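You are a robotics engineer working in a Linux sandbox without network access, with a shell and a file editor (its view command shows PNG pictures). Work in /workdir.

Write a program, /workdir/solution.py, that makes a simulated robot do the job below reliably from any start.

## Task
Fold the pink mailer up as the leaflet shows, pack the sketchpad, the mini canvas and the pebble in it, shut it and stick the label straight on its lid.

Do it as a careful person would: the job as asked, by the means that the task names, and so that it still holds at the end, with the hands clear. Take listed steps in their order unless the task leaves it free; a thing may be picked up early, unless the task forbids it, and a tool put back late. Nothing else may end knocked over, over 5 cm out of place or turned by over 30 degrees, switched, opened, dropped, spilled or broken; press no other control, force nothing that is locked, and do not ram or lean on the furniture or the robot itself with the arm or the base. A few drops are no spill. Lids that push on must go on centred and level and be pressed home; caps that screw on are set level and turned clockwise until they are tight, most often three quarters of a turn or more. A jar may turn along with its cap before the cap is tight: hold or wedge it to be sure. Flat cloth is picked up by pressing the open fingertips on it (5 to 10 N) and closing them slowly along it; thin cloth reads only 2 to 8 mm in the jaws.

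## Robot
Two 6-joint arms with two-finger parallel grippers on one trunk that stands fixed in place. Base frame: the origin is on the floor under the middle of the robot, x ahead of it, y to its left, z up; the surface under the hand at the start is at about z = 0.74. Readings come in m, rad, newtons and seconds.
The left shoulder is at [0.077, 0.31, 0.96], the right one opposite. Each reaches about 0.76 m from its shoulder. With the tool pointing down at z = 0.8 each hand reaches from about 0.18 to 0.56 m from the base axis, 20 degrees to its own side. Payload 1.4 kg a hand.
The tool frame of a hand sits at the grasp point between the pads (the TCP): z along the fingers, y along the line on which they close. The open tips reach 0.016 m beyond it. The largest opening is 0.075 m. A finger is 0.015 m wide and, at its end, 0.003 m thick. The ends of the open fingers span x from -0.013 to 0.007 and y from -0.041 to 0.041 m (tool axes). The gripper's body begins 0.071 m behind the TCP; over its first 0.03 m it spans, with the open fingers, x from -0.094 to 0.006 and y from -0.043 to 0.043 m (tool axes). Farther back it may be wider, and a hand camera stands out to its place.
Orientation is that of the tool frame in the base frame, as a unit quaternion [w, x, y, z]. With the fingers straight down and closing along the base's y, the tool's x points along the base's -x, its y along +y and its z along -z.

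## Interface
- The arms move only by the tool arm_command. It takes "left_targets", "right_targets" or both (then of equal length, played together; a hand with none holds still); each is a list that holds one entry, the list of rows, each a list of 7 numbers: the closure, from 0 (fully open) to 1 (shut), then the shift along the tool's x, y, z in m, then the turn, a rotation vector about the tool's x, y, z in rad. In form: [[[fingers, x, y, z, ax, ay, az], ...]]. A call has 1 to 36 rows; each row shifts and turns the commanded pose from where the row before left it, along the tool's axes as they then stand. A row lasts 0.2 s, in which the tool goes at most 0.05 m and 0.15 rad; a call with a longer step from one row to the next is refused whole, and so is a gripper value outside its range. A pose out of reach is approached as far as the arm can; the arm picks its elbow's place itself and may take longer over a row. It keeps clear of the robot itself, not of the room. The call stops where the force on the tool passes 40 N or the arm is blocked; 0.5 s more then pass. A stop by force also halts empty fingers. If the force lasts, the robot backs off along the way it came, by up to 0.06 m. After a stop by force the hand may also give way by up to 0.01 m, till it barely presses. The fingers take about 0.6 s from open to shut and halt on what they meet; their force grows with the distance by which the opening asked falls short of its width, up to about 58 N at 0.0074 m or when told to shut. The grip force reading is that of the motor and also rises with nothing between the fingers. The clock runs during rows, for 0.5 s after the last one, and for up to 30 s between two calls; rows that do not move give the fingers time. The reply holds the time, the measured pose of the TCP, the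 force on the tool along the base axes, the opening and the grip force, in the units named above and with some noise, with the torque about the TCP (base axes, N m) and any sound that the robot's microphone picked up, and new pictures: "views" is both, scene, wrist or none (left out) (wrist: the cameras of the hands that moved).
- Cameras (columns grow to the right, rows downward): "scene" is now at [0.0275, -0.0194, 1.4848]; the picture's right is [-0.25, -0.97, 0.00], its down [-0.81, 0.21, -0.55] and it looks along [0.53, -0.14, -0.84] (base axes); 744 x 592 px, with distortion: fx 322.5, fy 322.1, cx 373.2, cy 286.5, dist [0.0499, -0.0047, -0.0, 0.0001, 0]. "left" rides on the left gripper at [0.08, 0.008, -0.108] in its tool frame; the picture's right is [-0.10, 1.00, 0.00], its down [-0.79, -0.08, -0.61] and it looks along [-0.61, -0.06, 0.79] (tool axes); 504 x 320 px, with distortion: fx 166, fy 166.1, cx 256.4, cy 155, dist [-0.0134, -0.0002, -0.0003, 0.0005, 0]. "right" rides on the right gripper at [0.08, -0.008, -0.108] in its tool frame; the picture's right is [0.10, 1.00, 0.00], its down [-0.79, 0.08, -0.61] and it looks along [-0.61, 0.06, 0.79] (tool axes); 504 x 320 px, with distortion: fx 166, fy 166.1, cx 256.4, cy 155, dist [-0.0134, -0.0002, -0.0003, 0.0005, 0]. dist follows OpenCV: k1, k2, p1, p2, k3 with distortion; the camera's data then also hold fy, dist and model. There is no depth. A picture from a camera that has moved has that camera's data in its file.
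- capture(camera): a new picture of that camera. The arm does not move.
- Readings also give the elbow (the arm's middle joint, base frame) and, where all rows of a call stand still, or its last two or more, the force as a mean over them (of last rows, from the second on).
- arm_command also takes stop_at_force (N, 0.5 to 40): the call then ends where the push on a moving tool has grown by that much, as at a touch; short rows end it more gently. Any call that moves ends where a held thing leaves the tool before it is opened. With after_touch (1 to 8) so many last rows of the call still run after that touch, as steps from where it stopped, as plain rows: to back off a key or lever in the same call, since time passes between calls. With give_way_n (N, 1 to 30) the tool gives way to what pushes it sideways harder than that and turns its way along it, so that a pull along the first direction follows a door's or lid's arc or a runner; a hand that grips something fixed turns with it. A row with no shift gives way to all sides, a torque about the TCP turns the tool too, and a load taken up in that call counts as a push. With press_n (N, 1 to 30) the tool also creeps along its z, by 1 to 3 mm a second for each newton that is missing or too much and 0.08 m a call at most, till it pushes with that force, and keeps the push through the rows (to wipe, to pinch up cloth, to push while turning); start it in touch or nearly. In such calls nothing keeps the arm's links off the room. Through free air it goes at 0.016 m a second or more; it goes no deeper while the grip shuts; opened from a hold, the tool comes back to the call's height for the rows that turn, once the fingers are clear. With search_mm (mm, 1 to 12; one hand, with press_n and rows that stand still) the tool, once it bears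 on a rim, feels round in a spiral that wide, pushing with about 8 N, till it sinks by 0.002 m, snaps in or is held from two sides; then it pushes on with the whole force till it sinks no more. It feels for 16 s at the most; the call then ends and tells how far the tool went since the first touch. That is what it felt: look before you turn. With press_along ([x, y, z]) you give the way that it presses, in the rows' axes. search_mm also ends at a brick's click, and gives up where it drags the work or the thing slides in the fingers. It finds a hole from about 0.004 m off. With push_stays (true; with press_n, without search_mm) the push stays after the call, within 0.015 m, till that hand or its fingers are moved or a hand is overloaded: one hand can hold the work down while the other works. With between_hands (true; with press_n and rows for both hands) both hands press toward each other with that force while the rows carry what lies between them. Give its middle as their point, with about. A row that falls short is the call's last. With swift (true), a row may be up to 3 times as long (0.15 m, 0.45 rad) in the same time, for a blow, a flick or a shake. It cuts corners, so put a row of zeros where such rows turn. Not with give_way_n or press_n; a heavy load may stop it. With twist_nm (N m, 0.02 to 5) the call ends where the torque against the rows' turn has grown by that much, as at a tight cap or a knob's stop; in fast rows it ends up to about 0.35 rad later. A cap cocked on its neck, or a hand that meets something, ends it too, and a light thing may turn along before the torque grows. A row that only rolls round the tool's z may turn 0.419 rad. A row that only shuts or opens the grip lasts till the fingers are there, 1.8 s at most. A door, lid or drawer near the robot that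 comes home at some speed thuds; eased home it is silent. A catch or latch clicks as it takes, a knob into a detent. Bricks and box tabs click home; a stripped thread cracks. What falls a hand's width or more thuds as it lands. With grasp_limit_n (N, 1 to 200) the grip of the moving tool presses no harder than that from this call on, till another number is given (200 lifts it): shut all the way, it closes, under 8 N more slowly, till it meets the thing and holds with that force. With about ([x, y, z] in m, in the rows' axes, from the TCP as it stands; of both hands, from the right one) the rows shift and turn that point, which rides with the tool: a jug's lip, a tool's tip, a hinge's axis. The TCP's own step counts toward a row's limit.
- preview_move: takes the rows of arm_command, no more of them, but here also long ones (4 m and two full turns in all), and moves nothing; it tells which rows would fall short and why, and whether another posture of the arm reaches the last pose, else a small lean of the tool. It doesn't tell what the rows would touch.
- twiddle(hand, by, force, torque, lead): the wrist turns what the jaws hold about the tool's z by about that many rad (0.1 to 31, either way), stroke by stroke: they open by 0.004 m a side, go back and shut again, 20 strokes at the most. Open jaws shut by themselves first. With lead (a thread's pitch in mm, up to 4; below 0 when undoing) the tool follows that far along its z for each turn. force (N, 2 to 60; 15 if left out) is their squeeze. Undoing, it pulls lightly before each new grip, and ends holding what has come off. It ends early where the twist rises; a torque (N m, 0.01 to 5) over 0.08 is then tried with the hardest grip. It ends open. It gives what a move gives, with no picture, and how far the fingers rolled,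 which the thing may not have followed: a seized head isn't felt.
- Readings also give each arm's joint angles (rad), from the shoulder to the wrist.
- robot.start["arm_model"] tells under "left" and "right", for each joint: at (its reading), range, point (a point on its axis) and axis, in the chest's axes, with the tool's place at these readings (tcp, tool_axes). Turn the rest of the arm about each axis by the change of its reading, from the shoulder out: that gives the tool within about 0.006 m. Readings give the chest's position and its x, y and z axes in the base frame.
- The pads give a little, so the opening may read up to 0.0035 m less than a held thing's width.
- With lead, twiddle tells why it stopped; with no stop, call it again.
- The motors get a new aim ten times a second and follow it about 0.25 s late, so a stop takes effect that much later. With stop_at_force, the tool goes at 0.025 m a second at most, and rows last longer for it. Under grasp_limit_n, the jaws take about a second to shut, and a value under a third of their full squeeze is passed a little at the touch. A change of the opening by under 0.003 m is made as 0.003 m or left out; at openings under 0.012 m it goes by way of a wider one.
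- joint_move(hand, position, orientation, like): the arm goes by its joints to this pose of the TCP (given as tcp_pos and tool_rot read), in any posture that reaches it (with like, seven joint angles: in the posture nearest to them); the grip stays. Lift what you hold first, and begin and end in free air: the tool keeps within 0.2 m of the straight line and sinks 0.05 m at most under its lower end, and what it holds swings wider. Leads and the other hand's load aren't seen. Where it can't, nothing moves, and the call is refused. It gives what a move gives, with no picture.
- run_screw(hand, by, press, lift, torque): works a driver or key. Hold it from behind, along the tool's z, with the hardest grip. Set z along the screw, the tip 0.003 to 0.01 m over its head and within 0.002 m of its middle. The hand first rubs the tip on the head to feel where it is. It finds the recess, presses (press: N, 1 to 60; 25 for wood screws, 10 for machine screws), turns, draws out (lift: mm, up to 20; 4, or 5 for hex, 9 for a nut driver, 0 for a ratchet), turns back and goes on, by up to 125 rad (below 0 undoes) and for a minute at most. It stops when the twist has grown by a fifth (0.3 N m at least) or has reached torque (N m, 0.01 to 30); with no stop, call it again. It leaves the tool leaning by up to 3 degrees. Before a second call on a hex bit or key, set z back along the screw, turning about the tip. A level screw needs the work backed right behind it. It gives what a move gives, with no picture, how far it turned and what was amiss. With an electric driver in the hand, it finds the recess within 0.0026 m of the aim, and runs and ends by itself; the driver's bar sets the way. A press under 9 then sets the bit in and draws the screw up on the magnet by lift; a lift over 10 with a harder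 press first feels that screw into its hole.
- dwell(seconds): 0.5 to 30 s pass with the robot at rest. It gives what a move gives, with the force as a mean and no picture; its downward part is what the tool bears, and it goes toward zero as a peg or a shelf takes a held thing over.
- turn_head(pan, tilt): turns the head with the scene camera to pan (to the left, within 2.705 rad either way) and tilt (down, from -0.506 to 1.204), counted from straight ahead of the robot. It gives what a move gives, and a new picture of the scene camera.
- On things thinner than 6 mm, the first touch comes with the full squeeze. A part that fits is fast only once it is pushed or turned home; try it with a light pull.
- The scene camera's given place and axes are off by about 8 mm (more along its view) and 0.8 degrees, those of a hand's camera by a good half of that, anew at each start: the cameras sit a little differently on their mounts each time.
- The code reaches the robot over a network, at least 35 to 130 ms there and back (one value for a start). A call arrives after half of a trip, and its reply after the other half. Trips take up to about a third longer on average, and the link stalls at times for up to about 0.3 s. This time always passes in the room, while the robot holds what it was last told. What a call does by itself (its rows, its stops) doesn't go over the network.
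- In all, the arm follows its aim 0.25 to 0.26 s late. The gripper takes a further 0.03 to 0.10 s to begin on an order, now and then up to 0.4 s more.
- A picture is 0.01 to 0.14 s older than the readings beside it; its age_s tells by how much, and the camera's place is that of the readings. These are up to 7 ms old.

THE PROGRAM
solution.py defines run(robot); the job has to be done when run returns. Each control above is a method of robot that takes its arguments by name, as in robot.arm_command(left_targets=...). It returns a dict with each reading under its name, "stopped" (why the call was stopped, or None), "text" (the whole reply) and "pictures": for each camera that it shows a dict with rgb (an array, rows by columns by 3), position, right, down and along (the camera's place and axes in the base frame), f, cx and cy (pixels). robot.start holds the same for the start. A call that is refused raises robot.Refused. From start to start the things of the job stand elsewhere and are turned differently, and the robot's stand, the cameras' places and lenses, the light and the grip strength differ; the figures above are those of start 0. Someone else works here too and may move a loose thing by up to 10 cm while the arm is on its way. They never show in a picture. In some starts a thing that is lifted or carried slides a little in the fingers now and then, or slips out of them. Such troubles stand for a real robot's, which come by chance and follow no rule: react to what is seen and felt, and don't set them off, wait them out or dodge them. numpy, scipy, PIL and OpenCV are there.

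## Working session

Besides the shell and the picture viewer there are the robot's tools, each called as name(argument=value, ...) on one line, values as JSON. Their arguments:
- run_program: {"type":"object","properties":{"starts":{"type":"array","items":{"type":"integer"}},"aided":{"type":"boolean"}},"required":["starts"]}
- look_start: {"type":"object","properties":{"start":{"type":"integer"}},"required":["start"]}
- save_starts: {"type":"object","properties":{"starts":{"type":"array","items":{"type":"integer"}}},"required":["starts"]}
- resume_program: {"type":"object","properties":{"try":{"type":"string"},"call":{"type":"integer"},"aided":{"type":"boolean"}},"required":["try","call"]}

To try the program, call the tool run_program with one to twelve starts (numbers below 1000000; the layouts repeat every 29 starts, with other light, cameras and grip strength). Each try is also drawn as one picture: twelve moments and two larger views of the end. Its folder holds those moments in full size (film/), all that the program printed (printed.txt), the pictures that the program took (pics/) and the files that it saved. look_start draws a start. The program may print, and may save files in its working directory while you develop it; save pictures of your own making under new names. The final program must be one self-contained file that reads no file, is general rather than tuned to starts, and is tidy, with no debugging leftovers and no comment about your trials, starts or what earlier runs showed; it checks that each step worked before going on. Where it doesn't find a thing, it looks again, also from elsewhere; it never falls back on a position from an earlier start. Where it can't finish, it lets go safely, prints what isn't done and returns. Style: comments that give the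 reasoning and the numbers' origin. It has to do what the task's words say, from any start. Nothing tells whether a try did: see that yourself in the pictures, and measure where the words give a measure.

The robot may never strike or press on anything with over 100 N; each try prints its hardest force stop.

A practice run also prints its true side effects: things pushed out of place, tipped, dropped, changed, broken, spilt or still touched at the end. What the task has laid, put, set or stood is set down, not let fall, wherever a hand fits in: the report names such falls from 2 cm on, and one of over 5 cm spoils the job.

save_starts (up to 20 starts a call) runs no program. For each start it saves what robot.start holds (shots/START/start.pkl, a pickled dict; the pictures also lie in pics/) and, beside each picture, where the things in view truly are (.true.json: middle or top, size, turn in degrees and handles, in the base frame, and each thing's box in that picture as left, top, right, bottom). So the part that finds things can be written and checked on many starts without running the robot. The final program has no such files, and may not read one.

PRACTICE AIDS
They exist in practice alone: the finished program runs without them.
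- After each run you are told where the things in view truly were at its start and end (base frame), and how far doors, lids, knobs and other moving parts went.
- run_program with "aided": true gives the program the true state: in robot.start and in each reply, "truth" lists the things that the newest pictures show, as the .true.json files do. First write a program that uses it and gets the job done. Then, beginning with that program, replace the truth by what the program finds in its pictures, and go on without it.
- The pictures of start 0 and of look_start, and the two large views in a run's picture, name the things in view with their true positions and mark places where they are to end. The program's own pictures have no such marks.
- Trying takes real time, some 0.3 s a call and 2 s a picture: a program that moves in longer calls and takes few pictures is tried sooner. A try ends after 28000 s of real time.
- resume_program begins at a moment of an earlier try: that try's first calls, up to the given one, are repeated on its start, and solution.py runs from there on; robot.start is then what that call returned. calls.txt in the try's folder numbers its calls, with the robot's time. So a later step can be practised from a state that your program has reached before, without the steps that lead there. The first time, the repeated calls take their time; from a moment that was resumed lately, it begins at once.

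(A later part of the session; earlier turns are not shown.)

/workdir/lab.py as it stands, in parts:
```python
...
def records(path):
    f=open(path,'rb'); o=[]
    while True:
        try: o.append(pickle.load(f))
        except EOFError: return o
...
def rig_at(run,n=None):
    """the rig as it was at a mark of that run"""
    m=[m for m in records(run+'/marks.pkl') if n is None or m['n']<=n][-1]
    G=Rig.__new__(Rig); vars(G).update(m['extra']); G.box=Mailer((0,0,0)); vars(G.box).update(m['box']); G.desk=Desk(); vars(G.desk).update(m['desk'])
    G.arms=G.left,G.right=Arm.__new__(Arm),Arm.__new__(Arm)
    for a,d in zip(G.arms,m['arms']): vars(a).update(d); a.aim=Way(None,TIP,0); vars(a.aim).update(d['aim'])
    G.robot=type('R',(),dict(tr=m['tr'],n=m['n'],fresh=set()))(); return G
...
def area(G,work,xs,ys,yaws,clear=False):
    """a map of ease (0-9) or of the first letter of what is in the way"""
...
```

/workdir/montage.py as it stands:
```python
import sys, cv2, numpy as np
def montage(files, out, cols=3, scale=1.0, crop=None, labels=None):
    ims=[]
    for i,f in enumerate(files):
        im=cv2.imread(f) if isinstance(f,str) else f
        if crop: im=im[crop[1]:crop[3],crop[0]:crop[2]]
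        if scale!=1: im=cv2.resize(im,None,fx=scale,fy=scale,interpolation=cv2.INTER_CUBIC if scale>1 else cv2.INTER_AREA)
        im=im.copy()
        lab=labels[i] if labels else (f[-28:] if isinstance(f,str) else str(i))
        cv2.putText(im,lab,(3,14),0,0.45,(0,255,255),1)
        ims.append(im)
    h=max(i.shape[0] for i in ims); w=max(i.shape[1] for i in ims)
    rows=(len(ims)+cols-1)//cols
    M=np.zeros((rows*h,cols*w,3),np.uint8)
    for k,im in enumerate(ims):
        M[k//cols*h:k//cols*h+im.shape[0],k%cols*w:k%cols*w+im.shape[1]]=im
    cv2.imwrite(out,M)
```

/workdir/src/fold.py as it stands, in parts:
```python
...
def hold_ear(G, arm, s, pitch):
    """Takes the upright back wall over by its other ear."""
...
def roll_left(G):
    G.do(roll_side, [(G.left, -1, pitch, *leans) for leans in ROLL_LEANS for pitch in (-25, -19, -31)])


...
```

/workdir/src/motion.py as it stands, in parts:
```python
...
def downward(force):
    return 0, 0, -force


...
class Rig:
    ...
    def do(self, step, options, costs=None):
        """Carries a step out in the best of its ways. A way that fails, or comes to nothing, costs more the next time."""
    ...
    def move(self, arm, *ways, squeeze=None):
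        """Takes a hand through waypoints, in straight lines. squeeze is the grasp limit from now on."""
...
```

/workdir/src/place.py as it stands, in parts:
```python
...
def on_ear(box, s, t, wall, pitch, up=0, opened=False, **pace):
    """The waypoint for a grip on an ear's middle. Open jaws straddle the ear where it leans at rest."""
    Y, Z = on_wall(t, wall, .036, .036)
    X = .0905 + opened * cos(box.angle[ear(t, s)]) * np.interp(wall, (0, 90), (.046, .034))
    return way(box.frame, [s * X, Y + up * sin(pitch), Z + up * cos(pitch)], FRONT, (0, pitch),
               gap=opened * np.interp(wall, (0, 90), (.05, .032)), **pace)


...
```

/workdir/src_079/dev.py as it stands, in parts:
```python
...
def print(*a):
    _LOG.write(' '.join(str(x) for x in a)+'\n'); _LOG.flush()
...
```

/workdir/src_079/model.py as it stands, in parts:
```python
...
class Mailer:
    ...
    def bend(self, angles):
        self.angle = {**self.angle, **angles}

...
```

```bash
cd /workdir; cat src/sight.py
```

```text
# ---------------------------------------------------------------------------------------------------------- pictures

PINK, GREEN = .07, -.045         # limits of View.hue, which is about 0.13 on the card and -0.09 on the table


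class View:
    """A picture with its camera."""

    def __init__(self, picture):
        self.pose = pose(axes(picture['along'], picture['right']), picture['position'])
        self.focal = np.array([picture['f'], picture.get('fy', picture['f'])])
        self.centre = np.array([picture['cx'], picture['cy']])
        self.distortion = picture.get('dist', (0, 0))
        self.rgb = cv2.GaussianBlur(np.asarray(picture['rgb'], np.float32), (0, 0), .8)
        self.grey = self.rgb.mean(axis=2)
        self.magenta = self.rgb[..., 0] + self.rgb[..., 2] - 2 * self.rgb[..., 1]
        self.hue = self.magenta / (3 * self.grey + 20)

    def stretch(self, p):
        r = (p * p).sum(axis=-1, keepdims=True)
        return 1 + self.distortion[0] * r + self.distortion[1] * r * r

    def pixels(self, points):
        """Where points, given in the camera's frame, show in the picture."""
        p = np.clip(points[..., :2] / np.maximum(points[..., 2:], .01), -2.5, 2.5)
        return self.centre + self.focal * p * self.stretch(p)

    def rays(self, uv):
        p = seen = (np.asarray(uv, float) - self.centre) / self.focal
        for _ in range(5):
            p = seen / self.stretch(p)
        return np.concatenate([p, np.ones_like(p[..., :1])], axis=-1)

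    @staticmethod
    def sample(image, uv):
        uv = uv.astype(np.float32)
        return cv2.remap(image, uv[..., 0], uv[..., 1], cv2.INTER_LINEAR, borderMode=cv2.BORDER_REPLICATE)

    def holds(self, uv):
        return ((uv > 3) & (uv < np.array(self.grey.shape[::-1]) - 4)).all(axis=-1)

    def chart(self, frame, half, cell):
        """A square grid about the origin of the frame's XY plane, and where its points show in the picture."""
        grid = square_grid(half, cell)
        return grid, self.pixels(apply(inv(self.pose) @ frame, np.pad(grid, ((0, 0), (0, 0), (0, 1)))))


def square_grid(half, cell):
    line = cell * np.arange(-round(half / cell), round(half / cell) + 1)
    return np.dstack(np.meshgrid(line, line))


# ------------------------------------------------------------------------------------ laying the model on a picture

def edge_samples(step=.004):
    """Points along all edges: their panel, their place on the flat blank, the normal that leaves the panel, and their kind."""
    samples = []
    for i, name in enumerate(NAMES):
        cuts = PANELS[name][3]
        creases = [(a[-1], b[0]) for a, b in zip(cuts, cuts[1:] + cuts[:1])]
        for kind, chains in (('cut', cuts), ('crease', creases), ('slot', SLOTS * (name == 'base'))):
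            for chain in (np.array(chain) / 1000 for chain in chains):
                for a, b in zip(chain, chain[1:]):
                    n, slot = unit([b[1] - a[1], a[0] - b[0]]), kind == 'slot'
                    if inside(((a + b) / 2 + .001 * n)[None], chain if slot else OUTLINES[i])[0] != slot:
                        n = -n
                    samples += [(i, [*p, 0], [*n, 0], kind) for p in np.linspace(a, b, round(length(b - a) / step - .2) + 2)[1:-1]]
    return map(np.array, zip(*samples))


EDGE_PANEL, EDGE_PLACE, EDGE_NORMAL, EDGE_KIND = edge_samples()
IS_CUT, IS_SLOT = EDGE_KIND == 'cut', EDGE_KIND == 'slot'

Fit = collections.namedtuple('Fit', 'change doubt hits misses')


def each(poses, points):
    return np.einsum('nij,nj->ni', poses[:, :3, :3], points) + poses[:, :3, 3]


def normals(along):
    """Unit vectors square to these directions in a picture."""
    return along[:, ::-1] * [1, -1] / (np.linalg.norm(along, axis=1, keepdims=True) + 1e-9)


def first_hit(poses, rays):
    """How far along each ray from the camera the nearest panel lies (poses in the camera's frame)."""
    depth = np.full(len(rays), np.inf)
    for T, outline in zip(poses, OUTLINES):
        t = T[:3, 3] @ T[:3, 2] / (rays @ T[:3, 2] + 1e-12)
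        P = (t[:, None] * rays - T[:3, 3]) @ T[:3, :2]
        hit = (t > .02) & (t < depth) & (P >= outline.min(axis=0)).all(axis=1) & (P <= outline.max(axis=0)).all(axis=1)
        hit[hit] = inside(P[hit], outline)
        depth[hit] = t[hit]
    return depth


def edges_in_view(view, poses):
    """The samples that should show as a border of pink: their indices, places on the near face and normals in the picture.

    Pink ends where the table lies behind a cut edge or a crease's outside and, less surely, at a slot and where the card's
    brown cut side shows. Also returns which samples are of the first kind.
    """
    T = poses[EDGE_PANEL]
    sight = each(T, EDGE_PLACE)
    facing = -(T[:, :3, 2] * sight).sum(axis=1) / np.linalg.norm(sight, axis=1)
    place = EDGE_PLACE + np.sign(facing)[:, None] * [0, 0, CARD / 2]
    P = each(T, place)
    uv = view.pixels(P)
    along = view.pixels(each(T, place + .001 * np.cross(EDGE_NORMAL, UP))) - uv
    across = view.pixels(each(T, place + .001 * EDGE_NORMAL)) - uv
    normal = normals(along)
    normal *= np.sign((normal * across).sum(axis=1, keepdims=True))
    cut_shows = IS_CUT & (((view.pixels(each(T, 2 * EDGE_PLACE - place)) - uv) * normal).sum(axis=1) > 1.2)
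    open_slot = IS_SLOT.copy()
    for s in (-1, 1):
        # An inner wall that is home fills the slots beside it.
        foot = apply(inv(poses[0]) @ poses[NAMES.index(('inner', s))], [s * .2252, 0, 0])
        open_slot &= (abs(EDGE_PLACE[:, 0] - foot[0]) > .015) | (foot[2] > .015)
    keep = np.flatnonzero((P[:, 2] > .04) & view.holds(uv) & (abs(facing) > .08) & (IS_CUT | IS_SLOT | (facing < 0)))
    outline = np.zeros(len(P), bool)
    outline[keep] = np.isinf(first_hit(poses, view.rays(uv[keep] + 2 * normal[keep]))) & ~IS_SLOT[keep]
    keep = keep[(outline | cut_shows | open_slot)[keep]]
    keep = keep[first_hit(poses, P[keep] / P[keep, 2:]) > P[keep, 2] - .002]
    return keep, place[keep], normal[keep], outline[keep]


def borders(view, uv, normal, reach):
    """How far along each normal (px) the nearest place lies where pink ends; nan if there is none within reach."""
    offsets = np.arange(-reach - 2, reach + 2.5, .5)
    line = uv[:, None] + offsets[:, None] * normal[:, None]
    magenta, hue = view.sample(view.magenta, line), view.sample(view.hue, line)
    fall = magenta[:, 2:-6] - magenta[:, 6:-2]
    before, after = hue[:, :-8], np.minimum(hue[:, 6:-2], hue[:, 8:])
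    peak = np.zeros_like(fall, bool)
    peak[:, 1:-1] = (fall[:, 1:-1] >= fall[:, :-2]) & (fall[:, 1:-1] > fall[:, 2:])
    good = peak & (before > PINK) & (after < .62 * before) & (fall > 8) & view.holds(line[:, 4:-4])
    best = np.where(good, abs(offsets[4:-4]), np.inf).argmin(axis=1).clip(1, fall.shape[1] - 2)
    rows = np.arange(len(uv))
    a, b, c = (fall[rows, best + k] for k in (-1, 0, 1))
    return np.where(good[rows, best], offsets[4 + best] + .25 * (a - c) / np.minimum(a - 2 * b + c, -1e-6), np.nan)


def align(view, poses_for, sigma):
    """Finds the changes, of spread sigma, that lay the model's edges on the picture's, from coarse to fine.

    poses_for(changes) gives the panels' poses in the camera's frame.
    """
    x, count = np.zeros(len(sigma)), len(sigma)
    for reach in (28, 28, 20, 14, 9, 6, 4, 3):
        keep, place, normal, outline = edges_in_view(view, poses_for(x))
        if len(keep) < 20:
            return Fit(x, np.diag(sigma ** 2), 0, 0)

        def image(x):
            return view.pixels(each(poses_for(x)[EDGE_PANEL[keep]], place))

        uv = image(x)
        gap = borders(view, uv, normal, reach)
        seen = np.isfinite(gap)
        J = np.column_stack([100 * ((image(x + .01 * d) - uv) * normal).sum(axis=1) for d in np.diag(sigma)])[seen]
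        step, scale = np.zeros(count), reach / 2
        for _ in range(6):
            weight = 1 / (1 + ((gap[seen] - J @ step) / scale) ** 2) ** 2 / (4 * scale ** 2 + 1)
            H = J.T @ (weight[:, None] * J) + np.eye(count)
            step = np.linalg.solve(H, J.T @ (weight * gap[seen]) - x / sigma)
            scale = max(.8 * scale, .7)
        x = x + step * sigma
    hits = np.zeros(len(keep), bool)
    hits[seen] = abs(gap[seen] - J @ step) < 1.3
    # Where neither pink nor the green table lies on the card's side of an edge, an arm hides it.
    hue = view.sample(view.hue, (image(x) - 1.5 * normal)[None])[0]
    misses = (~hits & ((hue > PINK) | (hue < GREEN))) * np.where(outline, 1, .3)
    INFO[hits.sum(), misses.sum()] = image(x), hits, misses  #dev
    return Fit(x, np.linalg.inv(H) * np.outer(sigma, sigma), hits.sum(), misses.sum())


def cover(view, poses):
    """Pink pixels less green ones within the model's silhouette."""
    mask = np.zeros(view.hue.shape, np.uint8)
    for T, outline in zip(poses, OUTLINES):
        ring = view.pixels(around(outline, .02) @ T[:3, :2].T + T[:3, 3])
        cv2.fillPoly(mask, [np.round(4 * ring).astype(np.int32)], 1, shift=2)
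    hue = view.hue[mask > 0]
    return (hue > PINK).sum() - (hue < GREEN).sum()


def snap(view, picture, image, outward, spread, reaches, lead=(0, 0)):
    """Finds the changes, of that spread, that lay an outline where a picture's value falls most steeply.

    image(changes) gives the outline's pixels. The search goes along their normals, at first from `lead` beside them.
    Also returns the share of the outline that has found an edge.
    """
    x, lead = np.zeros(len(spread)), np.asarray(lead)
    for reach in reaches:
        uv, offsets = image(x), np.arange(-reach, reach + .05, .1)
        line = (uv + lead)[:, None] + offsets[:, None] * outward[:, None]
        fall = view.sample(picture, line - .7 * outward[:, None]) - view.sample(picture, line + .7 * outward[:, None])
        gap = offsets[fall.argmax(axis=1)]
        weight = (fall.max(axis=1) > 6) * view.holds(uv) / (1 + (2.5 * gap / reach) ** 2) ** 2
        J = np.column_stack([100 * ((image(x + .01 * d) - uv) * outward).sum(axis=1) for d in np.diag(spread)])
        x = x + spread * np.linalg.solve(J.T @ (weight[:, None] * J) + np.eye(len(x)), J.T @ (weight * (gap + outward @ lead)) - x / spread)
        lead = np.zeros(2)
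    return x, (weight > .5).mean()


# A finger's last 20 mm as its camera sees it: x, distance from the pad's plane, z (mm), and the samples on each stretch.
FINGER = np.array([(-20, .7, -1), (-4, .3, 14.5), (6.5, .25, 16), (6.5, 3.1, 16), (6.5, 6.8, -4)]) / 1000
FINGER_SAMPLES = (8, 5, 3, 10)


def mount_error(view, tool, opening):
    """The shift of a camera on its hand that lays the fingers' outline on its picture; None if that doesn't show well."""
    place, along = [], []
    for side in (-1, 1):
        points = FINGER * [1, side, 1] + [0, side * opening / 2, 0]
        for a, b, count in zip(points, points[1:], FINGER_SAMPLES):
            place += [a + u * (b - a) for u in (np.arange(count) + .5) / count]
            along += [side * unit(b - a)] * count
    place, along, to_camera = np.array(place), np.array(along), inv(view.pose) @ tool

    def image(shift):
        return view.pixels(apply(to_camera, place - shift))

    normal = normals(image(-.001 * along) - image(0))
    # A coarse search over shifts of the picture comes first, since the mount may be off by more than a fingertip's width.
    light, shifts = np.log(view.grey + 10), square_grid(10, .5).reshape(-1, 2)
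    uv = image(0) + shifts[:, None]
    coarse = shifts[np.minimum(view.sample(light, uv + normal) - view.sample(light, uv - normal), .3).sum(axis=1).argmax()]
    shift, share = snap(view, -view.grey, image, normal, np.full(3, .016), [2.5] * 4, coarse)
    return shift if share > .9 else None


def take_picture(G, arm, towards=None):
    """A view from a hand, or (arm None) from the head turned towards a place, with the camera where it really is.

    Also returns the pose of what carries the camera, and the camera's mount on that.
    """
    if arm is None:
        x, y = towards[:2]
        tilt = min(1.15, math.atan2(1.48 - TABLE, math.hypot(x, y)))
        view = View(G.call('turn_head', pan=math.atan2(y, x), tilt=tilt)['pictures']['scene'])
        carrier, mount = view.pose @ G.head_error, np.eye(4)
    else:
        view = View(G.call('capture', camera=arm.side)['pictures'][arm.side])
        read = view.pose @ inv(arm.mount)
        if arm.opening > .03 and len(arm.mount_errors) < 5 and not arm.load:
            error = mount_error(view, read, arm.opening)
            arm.mount_errors += [] if error is None else [error]
        carrier = read @ inv(linkage(arm.s, arm.q).tool) @ arm.tcp
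        mount = pose(p=np.median(arm.mount_errors or [np.zeros(3)], axis=0)) @ arm.mount
    view.pose = carrier @ mount
    return view, carrier, mount


def fit_mailer(box, view, carrier, mount, root, loose, guesses):
    """Fits the carrier's error and the mailer's place (together root times the first nine changes), and the angles.

    loose gives the spread of the angles that are in doubt. Of the guesses for them, the one that fits best wins.
    """
    sigma = np.r_[np.ones(9), [loose.get(name, .1 if name == 'base' else 1.5) for name in NAMES]]
    results = []
    for guess in guesses:
        angles = np.array([guess.get(name, box.angle[name]) for name in NAMES], float)
        folded = functools.lru_cache(maxsize=4)(lambda change: panel_poses(angles + change))

        def poses_for(x):
            change = root @ x[:9]
            return inv(carrier @ nudge(change) @ mount) @ on_table(*box.place + change[6:]) @ folded(tuple(x[9:]))

        fit = align(view, poses_for, sigma)
        score = fit.hits - fit.misses + cover(view, poses_for(fit.change)) / 15
        results.append((score, fit, angles + fit.change[9:]))
    return max(results, key=lambda result: result[0])[1:]


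# What the pictures keep up to date, by its spread at the start: for each arm the joints' offsets and what these leave
# unexplained at the hand, the head camera's error, and the mailer's place. The hand's part wanders between pictures.
DOUBT = np.array(([.008] * 3 + [.07, .035, .045] + [.002] * 3 + [.006] * 3) * 2 + [.008] * 3 + [.015] * 3 + [.02, .02, 5])
WANDER = np.array([.0007] * 3 + [.003] * 3)


def sight(G, arm, slide=.004, loose=None, guesses=({},), picture=None):
    """One step of a Kalman filter: a picture of the mailer corrects the robot's errors, the place and the angles.

    slide is how far the mailer may have moved since the last one. Returns whether the model could be laid on it.
    """
    if G.rehearsing:
        return True
    if FAKE: return True  #dev
    view, carrier, mount = picture or take_picture(G, arm, G.box.place)
    J, noise = np.zeros((9, len(DOUBT))), np.zeros(len(DOUBT))
    J[6:, 30:], noise[30:] = np.eye(3), (slide, slide, 400 * slide)
    if arm:
        k = 12 * G.arms.index(arm)
        J[:6, k:k + 6] = np.kron(np.eye(2), carrier[:3, :3].T) @ arm.sensitivity()
        J[:6, k + 6:k + 12], noise[k + 6:k + 12] = np.eye(6), WANDER
    else:
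        J[:6, 24:30] = np.eye(6)
    G.doubt = G.doubt + np.diag(noise ** 2)
    best = None
    for widen in (0, 4):
        doubt = G.doubt + np.diag((widen * noise) ** 2)
        root = np.linalg.cholesky(J @ doubt @ J.T)
        fit, angles = fit_mailer(G.box, view, carrier, mount, root, loose or {}, guesses)
        if best is None or fit.hits - fit.misses > best[0].hits - best[0].misses + 10:
            best = fit, angles, doubt, root
        if fit.hits > 4 * fit.misses:
            break
    fit, angles, doubt, root = best
    good = fit.hits > max(50, 2 * fit.misses)
    if good:
        gain = doubt @ J.T @ np.linalg.inv(root.T)
        change = gain @ fit.change[:9]
        G.doubt = doubt - gain @ (np.eye(9) - fit.doubt[:9, :9]) @ gain.T
        G.left.correct(change[:12])
        G.right.correct(change[12:24])
        G.head_error = G.head_error @ nudge(change[24:30])
        G.box.place = G.box.place + change[30:]
        G.box.bend(dict(zip(NAMES, angles)))
    trace_look(G, arm, view, fit, loose or {}, good, root @ fit.change[:9])  #dev
    return good


def look(G, arm, slide=.004, loose=None, guesses=({},)):
    if not sight(G, arm, slide, loose, guesses):
        raise Trouble('the mailer is not as it was thought to be')


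def check(G, arm, slide=.004):
    """Looks how the last move has left the creases; a rehearsal takes it that they are as they should be."""
    box = G.box
    box.bend(box.guesses[0])
    look(G, arm, slide, box.loose, box.guesses)
    box.expect({})
```

```bash
cd /workdir; for s in 4 15 10 3; do grep -h -A3 '^== locking the left' runs/080_start$s/log.txt | grep -v '^ \.' | head -3 | cut -c1-110; done; cat > t1.py <<'E'
import lab,sys
from lab import *
lab.FAKE=True
run='runs/080_start'+sys.argv[1]
n=[m['n'] for m in records(run+'/marks.pkl') if m['name']=='locking the left side'][0]
G=rig_at(run,n)
area(G,lock_left,[.34,.36,.38,.40,.42,.44,.46],np.arange(-.33,-.05,.03),[-150,-143,-136,-129,-122,-115,-108])
E
(python3 t1.py 4 > /tmp/a4 & python3 t1.py 15 > /tmp/a15; wait); cat /tmp/a4 /tmp/a15
```

```text
== locking the left side | call 165 t 382 real 598 [452 -211 -91]
> bring_there (0.4 -0.18 -121) ease -0.07 the table's edge SLACK
> bring_there (0.4 -0.18 -121) ease -0.07 the table's edge SLACK
== locking the left side | call 177 t 445 real 700 [382 -323 -60]
> bring_there (0.44 -0.18 -130) ease 0.02 the card meets things 
> bring_there (0.45 -0.195 -126) ease 0.05 the card meets things 
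== locking the left side | call 155 t 380 real 582 [382 -233 -61]
> bring_there (0.38 -0.21 -139) ease 0.30 the other arm 
> bring_there (0.38 -0.21 -139) ease 0.30 the other arm 
== locking the left side | call 142 t 340 real 532 [363 -232 -53]
> bring_there (0.38 -0.21 -130) ease 0.28 the card meets things 
> bring_there (0.38 -0.21 -134) ease 0.35 the card meets things 
yaw x=0.34     x=0.36     x=0.38     x=0.40     x=0.42     x=0.44     x=0.46     y -0.33 -0.060000000000000275
-150 eeeeeeeecc eeeeeeeeec eeeeeeeecc eeeeeeeecc rrrrrrrroc rrrrrrrroc rrrrrrrooc
-143 eeeeeeeccc eeeeeeecec eeeeeeeecc eeeeeeeeec rrrrrrrcoc rrrrrrrroc rrrrrrrrcc
-136 eeeeeeeecc eeeeeeecec eeeeeeeecc eeeeeeeccc rrrrrrorcc rrrrrrrccc rrrrrrrrcc
-129 eeeeeeeece eeeeeeeccc eeeeeecccc eeeeeeecec rrrroooocc rrrrooorcc rrrrrrrrcc
-122 eeeeeeeecc eeeeeeeecc eeeeeeeccc rrrmmooccc rrrrmmoocc rrrrmmoocc rrrrrroccc
-115 eeeeeeeccc eeeeeeeccc eeeeeeeccc rrrmmmmccc rrrmmmmocc rrrrrrrocc rrrrrrrcro
-108 eeeeeeecec eeeeeeecec eeeeeeeccc rrrjrmmmcc rrrrrrrcrc rrrrrrrrcc rrrrrrcccc
yaw x=0.34     x=0.36     x=0.38     x=0.40     x=0.42     x=0.44     x=0.46     y -0.33 -0.060000000000000275
-150 rttttccccc rrrrcccccc rrrrrccccc rrrrrccccc rrrrrccccc rrrrrrcccc rrrrrrcccc
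-143 rtttcccccc rttttccccc rrrrrccccc rrrrrccccc rrrrrccccc rrrrrrcccc rrrrrccccc
-136 rtttcccccc rtttcccccc rrr3cccccc rrrrcccccc rrrrrccccc rrrrrccccc rrrrrrcccc
-129 rtttcccccc rjtccccccc rmmm0ccccc rrrmcccccc rrrrcccccc rrrr00cccc rrrrr0cccc
-122 rtttcccccc rtttcccccc rrjccccccc rrrrcccccc rrrjcccccc rrcccccccc rccccccccc
-115 rtttcccccc rtttcccccc rtrccccccc rrjrcccccc rrrrcccccc cccccccccc crrrcccccc
-108 rtttcccccc rttttccccc rrttcccccc rrrccccccc cccccccccc cccccccccc cccccccccc
```

View /workdir/runs/080_start15/chart.png

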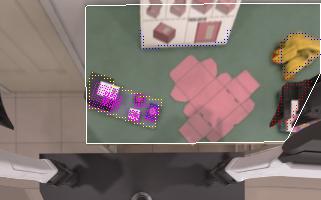

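```bash
cd /workdir; cat > t1.py <<'E'
import lab,sys
from lab import *
lab.FAKE=True
run='runs/080_start1'
n=[m['n'] for m in records(run+'/marks.pkl') if m['name']=='locking the left side'][0]
G=rig_at(run,n)
def A(G):
    G.do(hold_base, [(G.left, -.015, -.042, (-13, pitch)) for pitch in (-27, -33)])
    G.do(raise_wall, [(G.right, 1, 1, first, last, True) for first, last in ((25, -42), (25, -34), (18, -42), (32, -28))])
def H(G):
    G.box.bend({'back':90,'base':0})
    def held(G,p):
        G.move(G.right,on_ear(G.box,1,1,94,p,push=downward(6))); G.right.let_go=lambda:None
        G.do(hold_ear, [(G.left, -1, pitch) for pitch in (-33, -38, -43, -27)])
    G.do(held,[(p,) for p in (-42,-34,-28)])
def C(G):
    G.box.bend({'back':90,'base':0})
    def held(G,p):
        hold_ear(G,G.left,-1,p)
        G.do(capture, [(G.right, 1, tilt) for tilt in (3, 6)])
        roll_left(G)
    G.do(held,[(p,) for p in (-33, -38, -43, -27)])
for k in sys.argv[1]:
    print(k); area(G,globals()[k],[.34,.36,.38,.40,.42,.44,.46,.48],np.arange(-.30,.05,.04),[-170,-160,-150,-140,-130,-120,-110,-100,-90],clear=True)
E
(python3 t1.py AH > /tmp/a4 & python3 t1.py C > /tmp/a15; wait); cat /tmp/a4 /tmp/a15
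```

```text
A
yaw x=0.34    x=0.36    x=0.38    x=0.40    x=0.42    x=0.44    x=0.46    x=0.48    y -0.3 0.01999999999999985
-170 r24jjjjjj rr40jjjjj rr44jjjjj rr04jjjjj rrr40jjjj rrrr3jjjj rrrr1jjjj rrrrr0jjj
-160 rttttjjjj r3344jjjj r23442jjj rr3444jjj rr33441jj rrr3444jj rrr23441j rrrr3443j
-150 ttttttttj 02324441j r3332444j r33334443 rr3334444 rr3334444 rr0334444 rrr334444
-140 ttttttttt tttt0000t 023333444 r33333244 r33333344 rr3333344 rr3333344 rr0333324
-130 ttttttttt ttttttttt 244442234 r33333334 r33333333 r23333333 rr4433333 rr1444442
-120 ttttttttt ttttttttt 122422000 r33333333 r44333333 r14444443 rrrr120rr rrrrrrrrr
-110 ttttttttt ttttttttt rtttttttt r24443200 rr44443rr rrrrrrrrr rrrrrrrrr rrrrrrrrr
-100 rtttttttt rtttttttt rtttttttt rt0tttttt rrrrrrrrr rrrrrrrrr rrrrrrrrr rrrrrrrrr
 -90 rtttttttt rtttttttt rtttttttt rrttttttt rrrrrrrrt rrrrrrrrr rrrrrrrrr rrrrrrrrr
H
yaw x=0.34    x=0.36    x=0.38    x=0.40    x=0.42    x=0.44    x=0.46    x=0.48    y -0.3 0.01999999999999985
-170 rr7jjjjjj rr2jjjjjj rrr3jjjjj rrr2jjjjj rrrrjjjjj rrrrrjjjj rrrrrjjjj rrrrrjjjj
-160 tttttjjjj rr997jjjj rr6992jjj rr0876jjj rrr6891jj rrrr994jj rrrr3881j rrrrr394j
-150 tttttttjj r2233331j r1999995j rr9999993 rr3999976 rrr989988 rrr299877 rrrr59797
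-140 ttttttttt ttttttttt r99778887 r38999997 rr9999999 rr5899999 rrr999988 rrr499877
-130 ttttttttt ttttttttt 067888888 r99999999 r49999999 rr9999999 rr6999999 rrr999999
-120 ttttttttt ttttttttt 278899999 r89999999 r89999999 r38999999 rr9999999 rr5999999
-110 ttttttttt tt0000111 456997777 099999999 r99999999 r59999999 r09999999 rr8999999
-100 ttttttttt 056666666 299999777 r99999999 r99999999 r59999999 r08999999 rr9999999
 -90 r00tttttt 066554997 r99999999 r99999999 r69999999 r29999999 rr9999999 rr8999999
C
yaw x=0.34    x=0.36    x=0.38    x=0.40    x=0.42    x=0.44    x=0.46    x=0.48    y -0.3 0.01999999999999985
-170 rrrraaaaa rrrraaaaa rrrrraaaa rrrrraaaa rrrrrraaa rrrrrrraa rrrrrrrra rrrrrrrrr
-160 rrrrrrraa rrrraaaaa rrrraaaaa rrrrraaaa rrrrraaaa rrrrrraaa rrrrrrraa rrrrrrrra
-150 rrrr42221 rrrrr1564 rrrrraaa0 rrrrraaaa rrrrraaaa rrrrraaaa rrrrrraaa rrrrrrraa
-140 r34332121 rr7776611 rrr477611 rrrr47111 rrrrr0313 rrrrrrraa rrrrrrraa rrrrrrraa
-130 rr2633333 rr2655565 rr2666665 rr2363665 rr1463665 rr1433665 rrrr43667 rrrrrr121
-120 rmm155454 rrm155555 rrm155555 rrr035555 rrr025555 rrr023355 rrr023355 rrr013355
-110 rmmm02211 rrmm03444 rrmm02444 rrmmm1444 rrrmm1244 rrrmm0224 rrrrm0225 rrrrm0122
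-100 rmmmmmttt rmmmmm110 rrmmmm023 rrmmmm011 rrmmmmm11 rrrmmmm01 rrrmmmm01 rrrrmmmm0
 -90 rmmtttttt rmmmmmmmt rrmmmmmm0 rrmmmmmmm rrmmmmmmm rrrmmmmmm rrrmmmmmm rrrmmmmmm
```

```bash
cd /workdir; grep -h '^> capture' runs/080_start*/log.txt | cut -c1-60 | sort | tr '\n' ';'; echo; grep -h '^> roll_side L' runs/080_start*/log.txt | cut -c15-60 | sort | tr '\n' ';'; echo; grep -h '^look' runs/080_start*/log.txt | grep -v BAD | awk '{split($3,a,"/"); r=a[2]/a[1]; if(r>.40) printf "%s %s; ", $1,$3}'
```

```text
> capture R 1 3 ease 0.19 the other arm ;> capture R 1 3 ease 0.35 the trunk ;> capture R 1 3 ease 0.43 the other arm ;> capture R 1 3 ease 0.48 the mailer ;> capture R 1 3 ease 0.50 the other arm ;> capture R 1 3 ease 0.52 the other arm ;> capture R 1 3 ease 0.55 the other arm ;> capture R 1 3 ease 0.61 the mailer ;> capture R 1 3 ease 0.73 the other arm ;> capture R 1 6 ease -0.26 the mailer SLACK;> capture R 1 6 ease 0.03 the mailer ;> capture R 1 6 ease 0.25 the other arm ;> capture R 1 6 ease 0.36 the mailer ;> capture R 1 6 ease 0.43 the other arm ;> capture R 1 6 ease 0.54 the other arm ;> capture R 1 6 ease 0.66 the other arm ;> capture R 1 6 ease 0.70 the other arm ;> capture R 1 6 ease 0.71 the mailer ;> capture R 1 6 ease 0.75 the other arm ;
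-1 -19 36 16 ease -0.09 other things SLACK;-1 -19 36 16 ease -0.16 other things SLACK;-1 -25 36 16 ease -0.05 other things SLACK;-1 -25 36 16 ease 0.59 the other arm ;-1 -25 36 16 ease 0.68 the other arm ;-1 -25 36 36 ease 0.57 the other arm ;-1 -25 44 44 ease -0.33 the mailer SLACK;-1 -25 44 44 ease 0.48 the other arm ;-1 -31 36 16 ease -0.05 other things SLACK;-1 -31 36 16 ease 0.19 the other arm ;-1 -31 36 16 ease 0.31 the other arm ;-1 -31 36 16 ease 0.43 the other arm ;-1 -31 36 16 ease 0.53 the other arm ;-1 -31 36 16 ease 0.58 out of reach ;-1 -31 36 16 ease 0.61 other things ;-1 -31 36 16 ease 0.71 other things ;-1 -31 36 36 ease 0.07 other things ;-1 -31 36 36 ease 0.09 the other arm ;-1 -31 44 44 ease -0.34 the mailer SLACK;-1 -31 44 44 ease 0.06 the other arm ;-1 -31 44 44 ease 0.67 the other arm ;-1 -31 44 44 ease 0.71 the other arm ;
look160 124/53; look377 86/37; look208 206/98; look222 153/67; look123 179/83; look197 127/59; look277 80/39; look307 156/71; look326 165/74; look334 182/89; look194 127/60; 
```

View /workdir/runs/080_start10/look193.jpg

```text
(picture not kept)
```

```bash
cd /workdir; for r in $(ls -d runs/080_start*|sort -V); do echo -n "${r##*_}: "; awk '/^> roll_side L/{f=1} f&&/^look/{match($0,/front=[0-9()]* back=[0-9()]*/); printf "[%s %s",$1,substr($0,RSTART,RLENGTH); f=0; g=1} g&&/^shut /{printf " %s",substr($0,1,index($0,"dm")-2)} g&&/click/{printf " CLICK"} g&&/^(>|==)/&&!f{printf "] "; g=0} g&&/^> roll/{printf "] ";g=0}' $r/log.txt | sed -E 's/ (Lbe|Lfe|Rbe|Rfe|front|back)=[0-9]+ / /g; s/ (Lbe|Lfe|Rbe|Rfe)=[0-9]+//g' | cut -c1-330; echo; done
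```

```text
start0: [look180 front=94(92) back=84(87) shut Li=111 Lo=90 Lt=69 CLICK] 

start1: [look195 front=92(91) back=85(89) shut Li=110 Lo=90 Lt=70 CLICK] 

start3: [look185 front=94(92) back=83(84)] [look230 front=89(92) back=90] 

start4: [look222 front=89(43) back=90] [look257 front=91(92) back=87(46) shut Lo=78 Lt=62 back=47] [look267 front=92(92) back=89(47) shut Lo=80 Lt=63 back=48] [look277 front=92(92) back=87(48) shut Lo=82 Lt=64 back=48] [look347 front=91(91) back=85(87) shut Li=110 Lo=90 Lt=70 CLICK] 

start6: [look214 front=92(92) back=84(86)] [look252 front=91(92) shut Li=110 Lo=90 Lt=70 CLICK] 

start10: [look193 front=89(90) back=90(90)] [look235 back=85(90) shut Li=110 Lo=90 Lt=70] [look251 back=86(88) shut Li=110 Lo=90 Lt=70 CLICK] 

start11: [look189 front=90(89) back=86(90) shut Li=106 Lo=90 Lt=74 CLICK] 

start12: [look194 front=92(92) back=85(89) shut Li=110 Lo=90 Lt=70 CLICK] 

start13: [look191 front=92(90) shut Li=110 Lo=90 Lt=70 CLICK] 

start15: [look235 front=89(92) back=90(46)] [look270 front=92(91) back=84(89) shut Li=110 Lo=90 Lt=70 CLICK] 

start17: [look208 front=93(92) back=85(88) shut Li=21 Lo=86 Lt=70] [look219 front=94(92) back=83(84) shut Li=110 Lo=90 Lt=70 CLICK] 

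start19: [look196 front=93(91) back=84(87) shut Li=108 Lo=90 Lt=72 CLICK] 
```

```bash
cd /workdir; grep -H -B2 -A2 'left the tool' runs/0{7,8}*_start*/log.txt | grep -v 'right hand' | sed 's/runs.//; s/.log.txt//' | cut -c1-200 | grep -B2 -A2 -i 'packing\|laying' | head -50
```

```text
074_start16- .276 l [-262 -210 7] e [4 -2 -2] [-0 -0 -0] F [-0 0 1] g50.9/12 
074_start16: .277 l [-266 -208 125] e [0 0 0] [0 0 0] F [0 -1 0] g22.0/0 stopped in row 4 (left hand): the held thing left the tool; the commanded pose is now the measured one
074_start16:packing the pebble: stopped in row 4 (left hand): the held thing left the tool; the commanded pose is now the measured one
074_start16-== looking round | call 277 t 641 real 938 [365 -140 -143]
074_start16- .278 l [-256 -198 171] e [2 -1 -1] [-0 -0 0] F [1 -2 -1] g42.2/0 
--
079_start4- .379 l [-419 -50 7] e [0 -2 -5] [-1 0 0] F [-2 0 4] g58.1/10 stops so far: 1, the hardest at 40 N
079_start4: .380 l [-418 -46 117] e [0 0 0] [0 0 0] F [-2 3 1] g27.5/0 stops so far: 1, the hardest at 40 N stopped in row 4 (left hand): the held thing left the tool; the commanded pose is now the me
079_start4:packing the sketchpad: stopped in row 4 (left hand): the held thing left the tool; the commanded pose is now the measured one
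079_start4-== looking round | call 380 t 878 real 1011 [423 -114 -132]
079_start4- .381 l [-415 -74 163] e [-0 0 5] [0 0 -0] F [-3 2 1] g47.5/0 stops so far: 1, the hardest at 40 N
--
079_start4- .396 l [-409 -45 7] e [2 -1 -3] [-0 -0 0] F [1 -2 0] g52.1/14 stops so far: 1, the hardest at 40 N
079_start4: .397 l [-412 -45 123] e [0 0 0] [0 0 0] F [-1 1 1] g23.1/0 stops so far: 1, the hardest at 40 N stopped in row 4 (left hand): the held thing left the tool; the commanded pose is now the me
079_start4:packing the sketchpad: stopped in row 4 (left hand): the held thing left the tool; the commanded pose is now the measured one
079_start4-== looking round | call 397 t 913 real 1038 [423 -114 -132]
079_start4- .398 l [-409 -75 162] e [1 -0 -2] [-0 -0 -0] F [-0 3 0] g43.3/0 stops so far: 1, the hardest at 40 N
--
080_start12- .285 l [-197 -142 120] e [-0 -0 -1] [-0 -0 -0] F [-1 1 -1] g50.7/14 
080_start12: .286 l [-168 -116 136] e [0 0 0] [0 0 0] F [1 1 -1] g27.3/0 heard: thud stopped in row 4 (left hand): the held thing left the tool; the commanded pose is now the measured one
080_start12:packing the pebble: stopped in row 4 (left hand): the held thing left the tool; the commanded pose is now the measured one
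080_start12-== looking round | call 286 t 666 real 1016 [383 -110 -126]
080_start12- .287 l [-180 -122 185] e [-1 -1 -0] [-0 -0 0] F [1 -1 -1] g48.0/0 
--
080_start4- .428 l [-261 -236 6] e [1 -2 -1] [-0 -0 -0] F [1 0 0] g51.7/12 
080_start4: .429 l [-260 -233 119] e [0 0 0] [0 0 0] F [-1 0 -1] g43.6/0 stopped in row 4 (left hand): the held thing left the tool; the commanded pose is now the measured one
080_start4:packing the sketchpad: stopped in row 4 (left hand): the held thing left the tool; the commanded pose is now the measured one
080_start4-== looking round | call 429 t 1011 real 1528 [427 -111 -134]
--
--
080_start6- .351 l [-358 1 10] e [4 -2 -3] [-0 -0 -0] F [-0 1 1] g49.6/10 
080_start6: .352 l [-361 3 127] e [0 0 0] [0 0 0] F [2 -2 -1] g19.5/0 stopped in row 4 (left hand): the held thing left the tool; the commanded pose is now the measured one
080_start6:packing the mini canvas: stopped in row 4 (left hand): the held thing left the tool; the commanded pose is now the measured one
080_start6-== looking round | call 352 t 833 real 1267 [411 -83 -125]
```

```bash
cd /workdir; cat src/desk.py
```

```text
# ---------------------------------------------------------------------------------------------- the table's top

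BOARD = .006                     # the grey board under the feeder and the three things
LIGHT, WARM = (0, 1, 0), (1, -.5, -.5)       # measures: weights for the logs of red, green and blue, whose differences don't depend on the light

# Each thing's size, and the contrasts that tell it: (measure, zone, zone with less of it, by about how much). The rim is
# the band inside its outline, the ring the band outside, and the heart its middle, where each of them bears a picture.
Kind = collections.namedtuple('Kind', 'width depth height round contrasts')
KINDS = {'sketchpad': Kind(.052, .073, .016, False, [(WARM, 'ring', 'rim', .3), (WARM, 'heart', 'rim', .55)]),
         'mini canvas': Kind(.05, .05, .016, False, [(LIGHT, 'rim', 'ring', .45), (WARM, 'heart', 'rim', .2), (LIGHT, 'rim', 'heart', .2)]),
         'pebble': Kind(.052, .052, .012, True, [(LIGHT, 'ring', 'rim', .2), (WARM, 'heart', 'ring', .2), (LIGHT, 'heart', 'rim', .04),
                                                 (WARM, 'rim', 'ring', .04)]),
         'label': Kind(.06, .085, 0, False, [(LIGHT, 'rim', 'ring', .5), (LIGHT, 'heart', 'ring', .5)])}
GOODS = ('sketchpad', 'mini canvas', 'pebble')
LABEL_HEIGHT = .081              # on its feeder


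def block(width, depth, low, high, centre=(0, 0), step=.012):
    """Points on an upright block's top and sides."""
    outline = rectangle(width, depth) + centre
    sides = [np.c_[around(outline, step), np.full(len(around(outline, step)), z)] for z in np.arange(low, high, 2 * step)]
    return np.vstack([spread_over(outline, step) + high * UP, *sides])


# In the label's frame, whose Y points into the feeder: the feeder's body and the lip over which the label stands out.
FEEDER = np.vstack([block(.12, .11, -.075, -.002, (0, .045)), block(.1, .009, -.004, -.002, (0, -.014))])


class Desk:
    """The table's outline, and what stands on it besides the mailer, as clouds of points to keep clear of."""

    def __init__(self):
        self.outline, self.board, self.things, self.clouds, self.points = None, None, {}, {}, np.zeros((0, 3))

    def heed(self, but=()):
        self.points = np.vstack([np.zeros((0, 3))] + [cloud for name, cloud in self.clouds.items() if name not in but])

    def put(self, name, cloud):
        self.clouds = {**self.clouds, name: np.reshape(cloud, (-1, 3))}
        self.heed()

    def note(self, name, top):
        """Takes in the pose of a thing's top."""
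        kind = KINDS[name]
        self.things = {**self.things, name: top}
        if name == 'label':
            self.put('feeder', apply(top, FEEDER))
        self.put(name, apply(top, block(kind.width, kind.depth, -kind.height, 0, step=.008)))

    def forget(self, name):
        self.things = {key: top for key, top in self.things.items() if key != name}
        self.put(name, [])

    def margin(self, point):
        """How far a point lies within the table's outline."""
        return cv2.pointPolygonTest(self.outline, (float(point[0]), float(point[1])), True)

    def level(self, point):
        on_board = self.board is None or (abs(apply(inv(self.board), point)[:2]) < (.08, .18)).all()
        return TABLE + BOARD * on_board


def zones(kind, turn, cell=.003, band=.007):
    """For each of eight sectors of a thing that is turned by so many degrees, kernels that take the mean over each zone."""
    grid = square_grid(math.hypot(kind.width, kind.depth) / 2 + 2 * band, cell) @ spin(turn)[:2, :2]
    radius, (x, y) = np.linalg.norm(grid, axis=2), np.moveaxis(grid, 2, 0)
    depth = kind.width / 2 - radius if kind.round else np.minimum(kind.width / 2 - abs(x), kind.depth / 2 - abs(y))
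    masks = {'rim': band / 2 - abs(depth - band / 2), 'ring': band / 2 - abs(depth + band / 2), 'heart': .017 - radius}
    for middle in range(0, 360, 45):
        sector = np.clip(2 - abs(wrap(np.degrees(np.arctan2(y, x)) - middle)) / 15, 0, 1)
        weights = {zone: np.float32(np.clip(mask / cell + .5, 0, 1) * sector) for zone, mask in masks.items()}
        yield {zone: weight / weight.sum() for zone, weight in weights.items()}


def silhouette(view, box):
    """Where the mailer shows in a picture."""
    mask = np.zeros(view.grey.shape, np.uint8)
    for T, outline in zip(inv(view.pose) @ box.frame @ panel_poses(box.angle.values()), OUTLINES):
        cv2.fillPoly(mask, [view.pixels(around(outline, .02) @ T[:3, :2].T + T[:3, 3]).astype(np.int32)], 1)
    return mask


def match(view, kind, frame, reach, turn, box):
    """The pose in the frame's XY plane, within that reach and turn of the frame, where a thing's contrasts are strongest.

    Also returns the weakest of them there, as a share of its usual size. Each counts as in the third and fourth weakest
    sectors, so a glare or a finger may spoil one side, while edges and corners of other things show in too few.
    """
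    grid, uv = view.chart(frame, reach + .07, .003)
    logs = np.log(view.sample(view.rgb, uv) + 10)
    allowed = (np.linalg.norm(grid, axis=2) <= reach) & view.holds(uv)
    if box is not None:
        allowed &= view.sample(silhouette(view, box), uv) == 0
    best = -np.inf, frame, 0
    for angle in [0] if kind.round else np.arange(-turn, turn + 1, 7.5):
        kernels = list(zones(kind, angle))
        shares = np.array([np.sort([cv2.filter2D(logs @ np.float32(measure), -1, kernel[more] - kernel[less]) for kernel in kernels],
                                   axis=0)[2:4].mean(axis=0) / usual for measure, more, less, usual in kind.contrasts])
        score = np.where(allowed, shares.min(axis=0) + .3 * shares[0], -np.inf)
        at = np.unravel_index(score.argmax(), score.shape)
        if score[at] > best[0]:
            best = score[at], frame @ pose(spin(angle), [*grid[at], 0]), shares.min(axis=0)[at]
    return best[1:]


def refine(view, kind, top, rise=1e-6, tilt=1e-6):
    """Lays the outline of a thing's top on its edges. Its known size also tells its height and tilt, within those spreads."""
    outline = [polar(kind.width / 2, a) for a in range(0, 360, 10)] if kind.round else rectangle(kind.width, kind.depth)
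    corners = np.pad(around(np.array(outline), .003), ((0, 0), (0, 1)))
    along = np.roll(corners, -1, axis=0) - corners
    place = corners + along / 2
    # Where a side of the thing shows, the edge of its top is no border against what lies around.
    keep = (cross(along.T, UP).T * (apply(inv(top), view.pose[:3, 3]) - place)).sum(axis=1) * kind.height <= 0
    place, along = place[keep], along[keep]

    def image(change, step=0):
        return view.pixels(apply(inv(view.pose) @ top @ nudge(change), place + step))

    measure, more, *_ = kind.contrasts[0]
    picture, still = view.rgb @ np.float32(measure) * (1 if more == 'rim' else -1), np.zeros(6)
    change, _ = snap(view, picture, image, -normals(image(still, along) - image(still)),
                     np.array([.01, .01, rise, tilt, tilt, 1e-6 if kind.round else .15]), (5, 4, 3, 2, 2))
    return top @ nudge(change)


def find(view, name, frame, reach, turn=90, box=None, least=.42, **spreads):
    """The pose of a thing's top near the frame and about in its plane, and not behind the box; None if it isn't there."""
    top, share = match(view, KINDS[name], frame, reach, turn, box)
    top = refine(view, KINDS[name], top, **spreads)
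    trace_find(view, name, top, share)  #dev
    return top if share > least else None


def table_chart(view, cell=.005):
    """The grid over all of the table that is within the arms' reach, and where its points show in the picture."""
    middle = np.array([.5, -.1])
    grid, uv = view.chart(pose(p=[*middle, TABLE]), .8, cell)
    return grid + middle, uv


def shadow(view, angle, frame, cell):
    """The mailer's silhouette as the camera sees it against the table: polygons of points, in cells from its origin."""
    eye = view.pose[:3, 3]
    for T, outline in zip(frame @ panel_poses(angle.values()), OUTLINES):
        P = outline @ T[:3, :2].T + T[:3, 3]
        yield ((eye + (P - eye) * ((TABLE - eye[2]) / (P[:, 2:] - eye[2])) - frame[:3, 3])[:, :2] / cell)


def locate(G, view, turn):
    """Searches the whole table for the mailer, in each of the shapes that it may have and turned by up to so many degrees.

    Returns the guesses at its shape, the likeliest first.
    """
    grid, uv = table_chart(view)
    box, hue, results = G.box, view.sample(view.hue, uv), []
    evidence = (np.where(hue > PINK, 1, np.where(hue < GREEN, -1, -.3)) * view.holds(uv)).astype(np.float32)
    for (k, guess), heading in itertools.product(enumerate(box.guesses), box.place[2] + np.arange(-turn, turn + 1, 4)):
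        kernel = np.zeros((129, 129), np.float32)
        for polygon in shadow(view, {**box.angle, **guess}, on_table(*box.place[:2], heading), .005):
            cv2.fillPoly(kernel, [np.round(16 * (polygon + 64)).astype(np.int32)], 1, shift=4)
        # The card has to fill its silhouette, and also end there. A smaller shape loses by the pink that it leaves out.
        score = cv2.filter2D(evidence, -1, 2 * kernel - cv2.dilate(kernel, np.ones((7, 7))), borderType=cv2.BORDER_CONSTANT)
        at = np.unravel_index(score.argmax(), score.shape)
        results.append((score[at], *grid[at], heading, k))
    results.sort(reverse=True)
    box.place = np.array(results[0][1:4])
    G.doubt[30:, 30:] += np.diag([.015, .015, 4]) ** 2
    return [box.guesses[k] for k in dict.fromkeys(result[4] for result in results)]


def chart_table(G, view):
    """Takes the table's outline from its green, and all else within that outline for something to keep clear of."""
    grid, uv = table_chart(view)
    rgb, hue = view.sample(view.rgb, uv), view.sample(view.hue, uv)
    logs = np.log(rgb + 10)
    tint = logs[..., (0, 2)] - logs[..., 1:2]
    greenish = (hue < GREEN) & (tint[..., 0] < 0) & view.holds(uv)
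    green = greenish & (np.linalg.norm(tint - np.median(tint[greenish], axis=0), axis=2) < .17)

    def opened(mask, size):
        return cv2.morphologyEx(mask.astype(np.uint8), cv2.MORPH_OPEN, np.ones((size, size), np.uint8)) > 0

    def grown(mask, size):
        return cv2.dilate(mask.astype(np.uint8), np.ones((size, size), np.uint8)) > 0

    hull = cv2.convexHull(np.argwhere(opened(green, 5))[:, ::-1].astype(np.int32))[:, 0]
    G.desk.outline = grid[hull[:, 1], hull[:, 0]].astype(np.float32)
    table, card = np.zeros((2, *green.shape), np.uint8)
    cv2.fillConvexPoly(table, hull, 1)
    for polygon in shadow(view, G.box.angle, G.box.frame, .005):
        cv2.fillPoly(card, [np.round(polygon + (G.box.place[:2] - grid[0, 0]) / .005).astype(np.int32)], 1)
    taken = opened(~green & ~grown(card, 7) & ~grown(table == 0, 7), 3)
    # The leaflet is the one large, pale thing, and it stands tall. Cloth and the like lie no higher than 5 cm.
    pale = rgb[..., 0] > 1.45 * np.median(rgb[green][:, 0])
    leaflet = taken & grown(opened(grown(pale & taken, 11), 27), 5) & (grid[..., 0] > G.desk.outline[:, 0].min() + .35)
    board = taken & ~leaflet & (np.linalg.norm(grid - G.desk.board[:2, 3], axis=2) < .32)
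    sparse = np.zeros_like(green)
    sparse[::3, ::3] = True
    for name, mask, heights in [('leaflet', leaflet, np.arange(0, .3, .04)), ('board', board, [BOARD]),
                                ('clutter', taken & ~leaflet & ~board, [0, .05])]:
        rim = mask & grown(~mask, 7) & sparse & (grid[..., 0] < .8)
        G.desk.put(name, [(*p, TABLE + z) for p in grid[rim] for z in heights])
    trace_chart(G, rgb, grid)  #dev


def find_on_table(G, view, name):
    """Searches the whole table for a thing; the label is told from its mirror image by the goods, which lie before it."""
    height = LABEL_HEIGHT if name == 'label' else BOARD + KINDS[name].height
    near, reach = (G.desk.board[:2, 3], .36) if G.desk.board is not None else ((.48, .08), .45)
    top = find(view, name, pose(p=[*near, TABLE + height]), reach, box=G.box)
    if top is not None and name == 'label':
        if apply(inv(top), np.median([G.desk.things[n][:3, 3] for n in GOODS], axis=0))[1] > 0:
            top = top @ pose(spin(180))
    if top is not None:
        G.desk.note(name, top)
    return top is not None


def overview(G, arm, x, y, lean):
    G.jump(arm, way(pose(p=[x, y, TABLE]), [0, 0, .19], (-1, 0, 0), (0, lean), wait=1))
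    sight(G, arm, .001)


def find_mailer(G, turn):
    """Finds the mailer with the head camera, the arms aside; if it doesn't show, the head looks elsewhere."""
    for arm in G.arms:
        G.park(arm)
    if FAKE: return fake_survey(G)  #dev
    for towards in (G.box.place, (.45, -.35), (.45, .05), (.3, -.15)):
        picture = take_picture(G, None, towards)
        if sight(G, None, .001, G.box.loose, locate(G, picture[0], turn)[:6], picture):
            return
    raise Trouble('the mailer is not to be seen')


def survey(G):
    """Finds the mailer, shows it to both hands, which ties their cameras to the head's, and charts the table."""
    find_mailer(G, 180)
    x, y, _ = G.box.place
    for arm in G.arms:
        G.do(overview, [(arm, x - dx, y - arm.s * dy, lean * -arm.s) for dy in (.05, .15, .25, .35) for dx in (0, .06)
                        for lean in (0, 25)])
    G.park(G.right)
    if FAKE: return  #dev
    for towards in ((.5, -.05), (.45, .2), (.35, 0)):
        view, *_ = take_picture(G, None, towards)
        if all(find_on_table(G, view, name) for name in KINDS):
            G.desk.board = G.desk.things['label'] @ pose(p=[0, -.069, 0])
            return chart_table(G, view)
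    raise Trouble('the label and the three things are not all to be seen')
```

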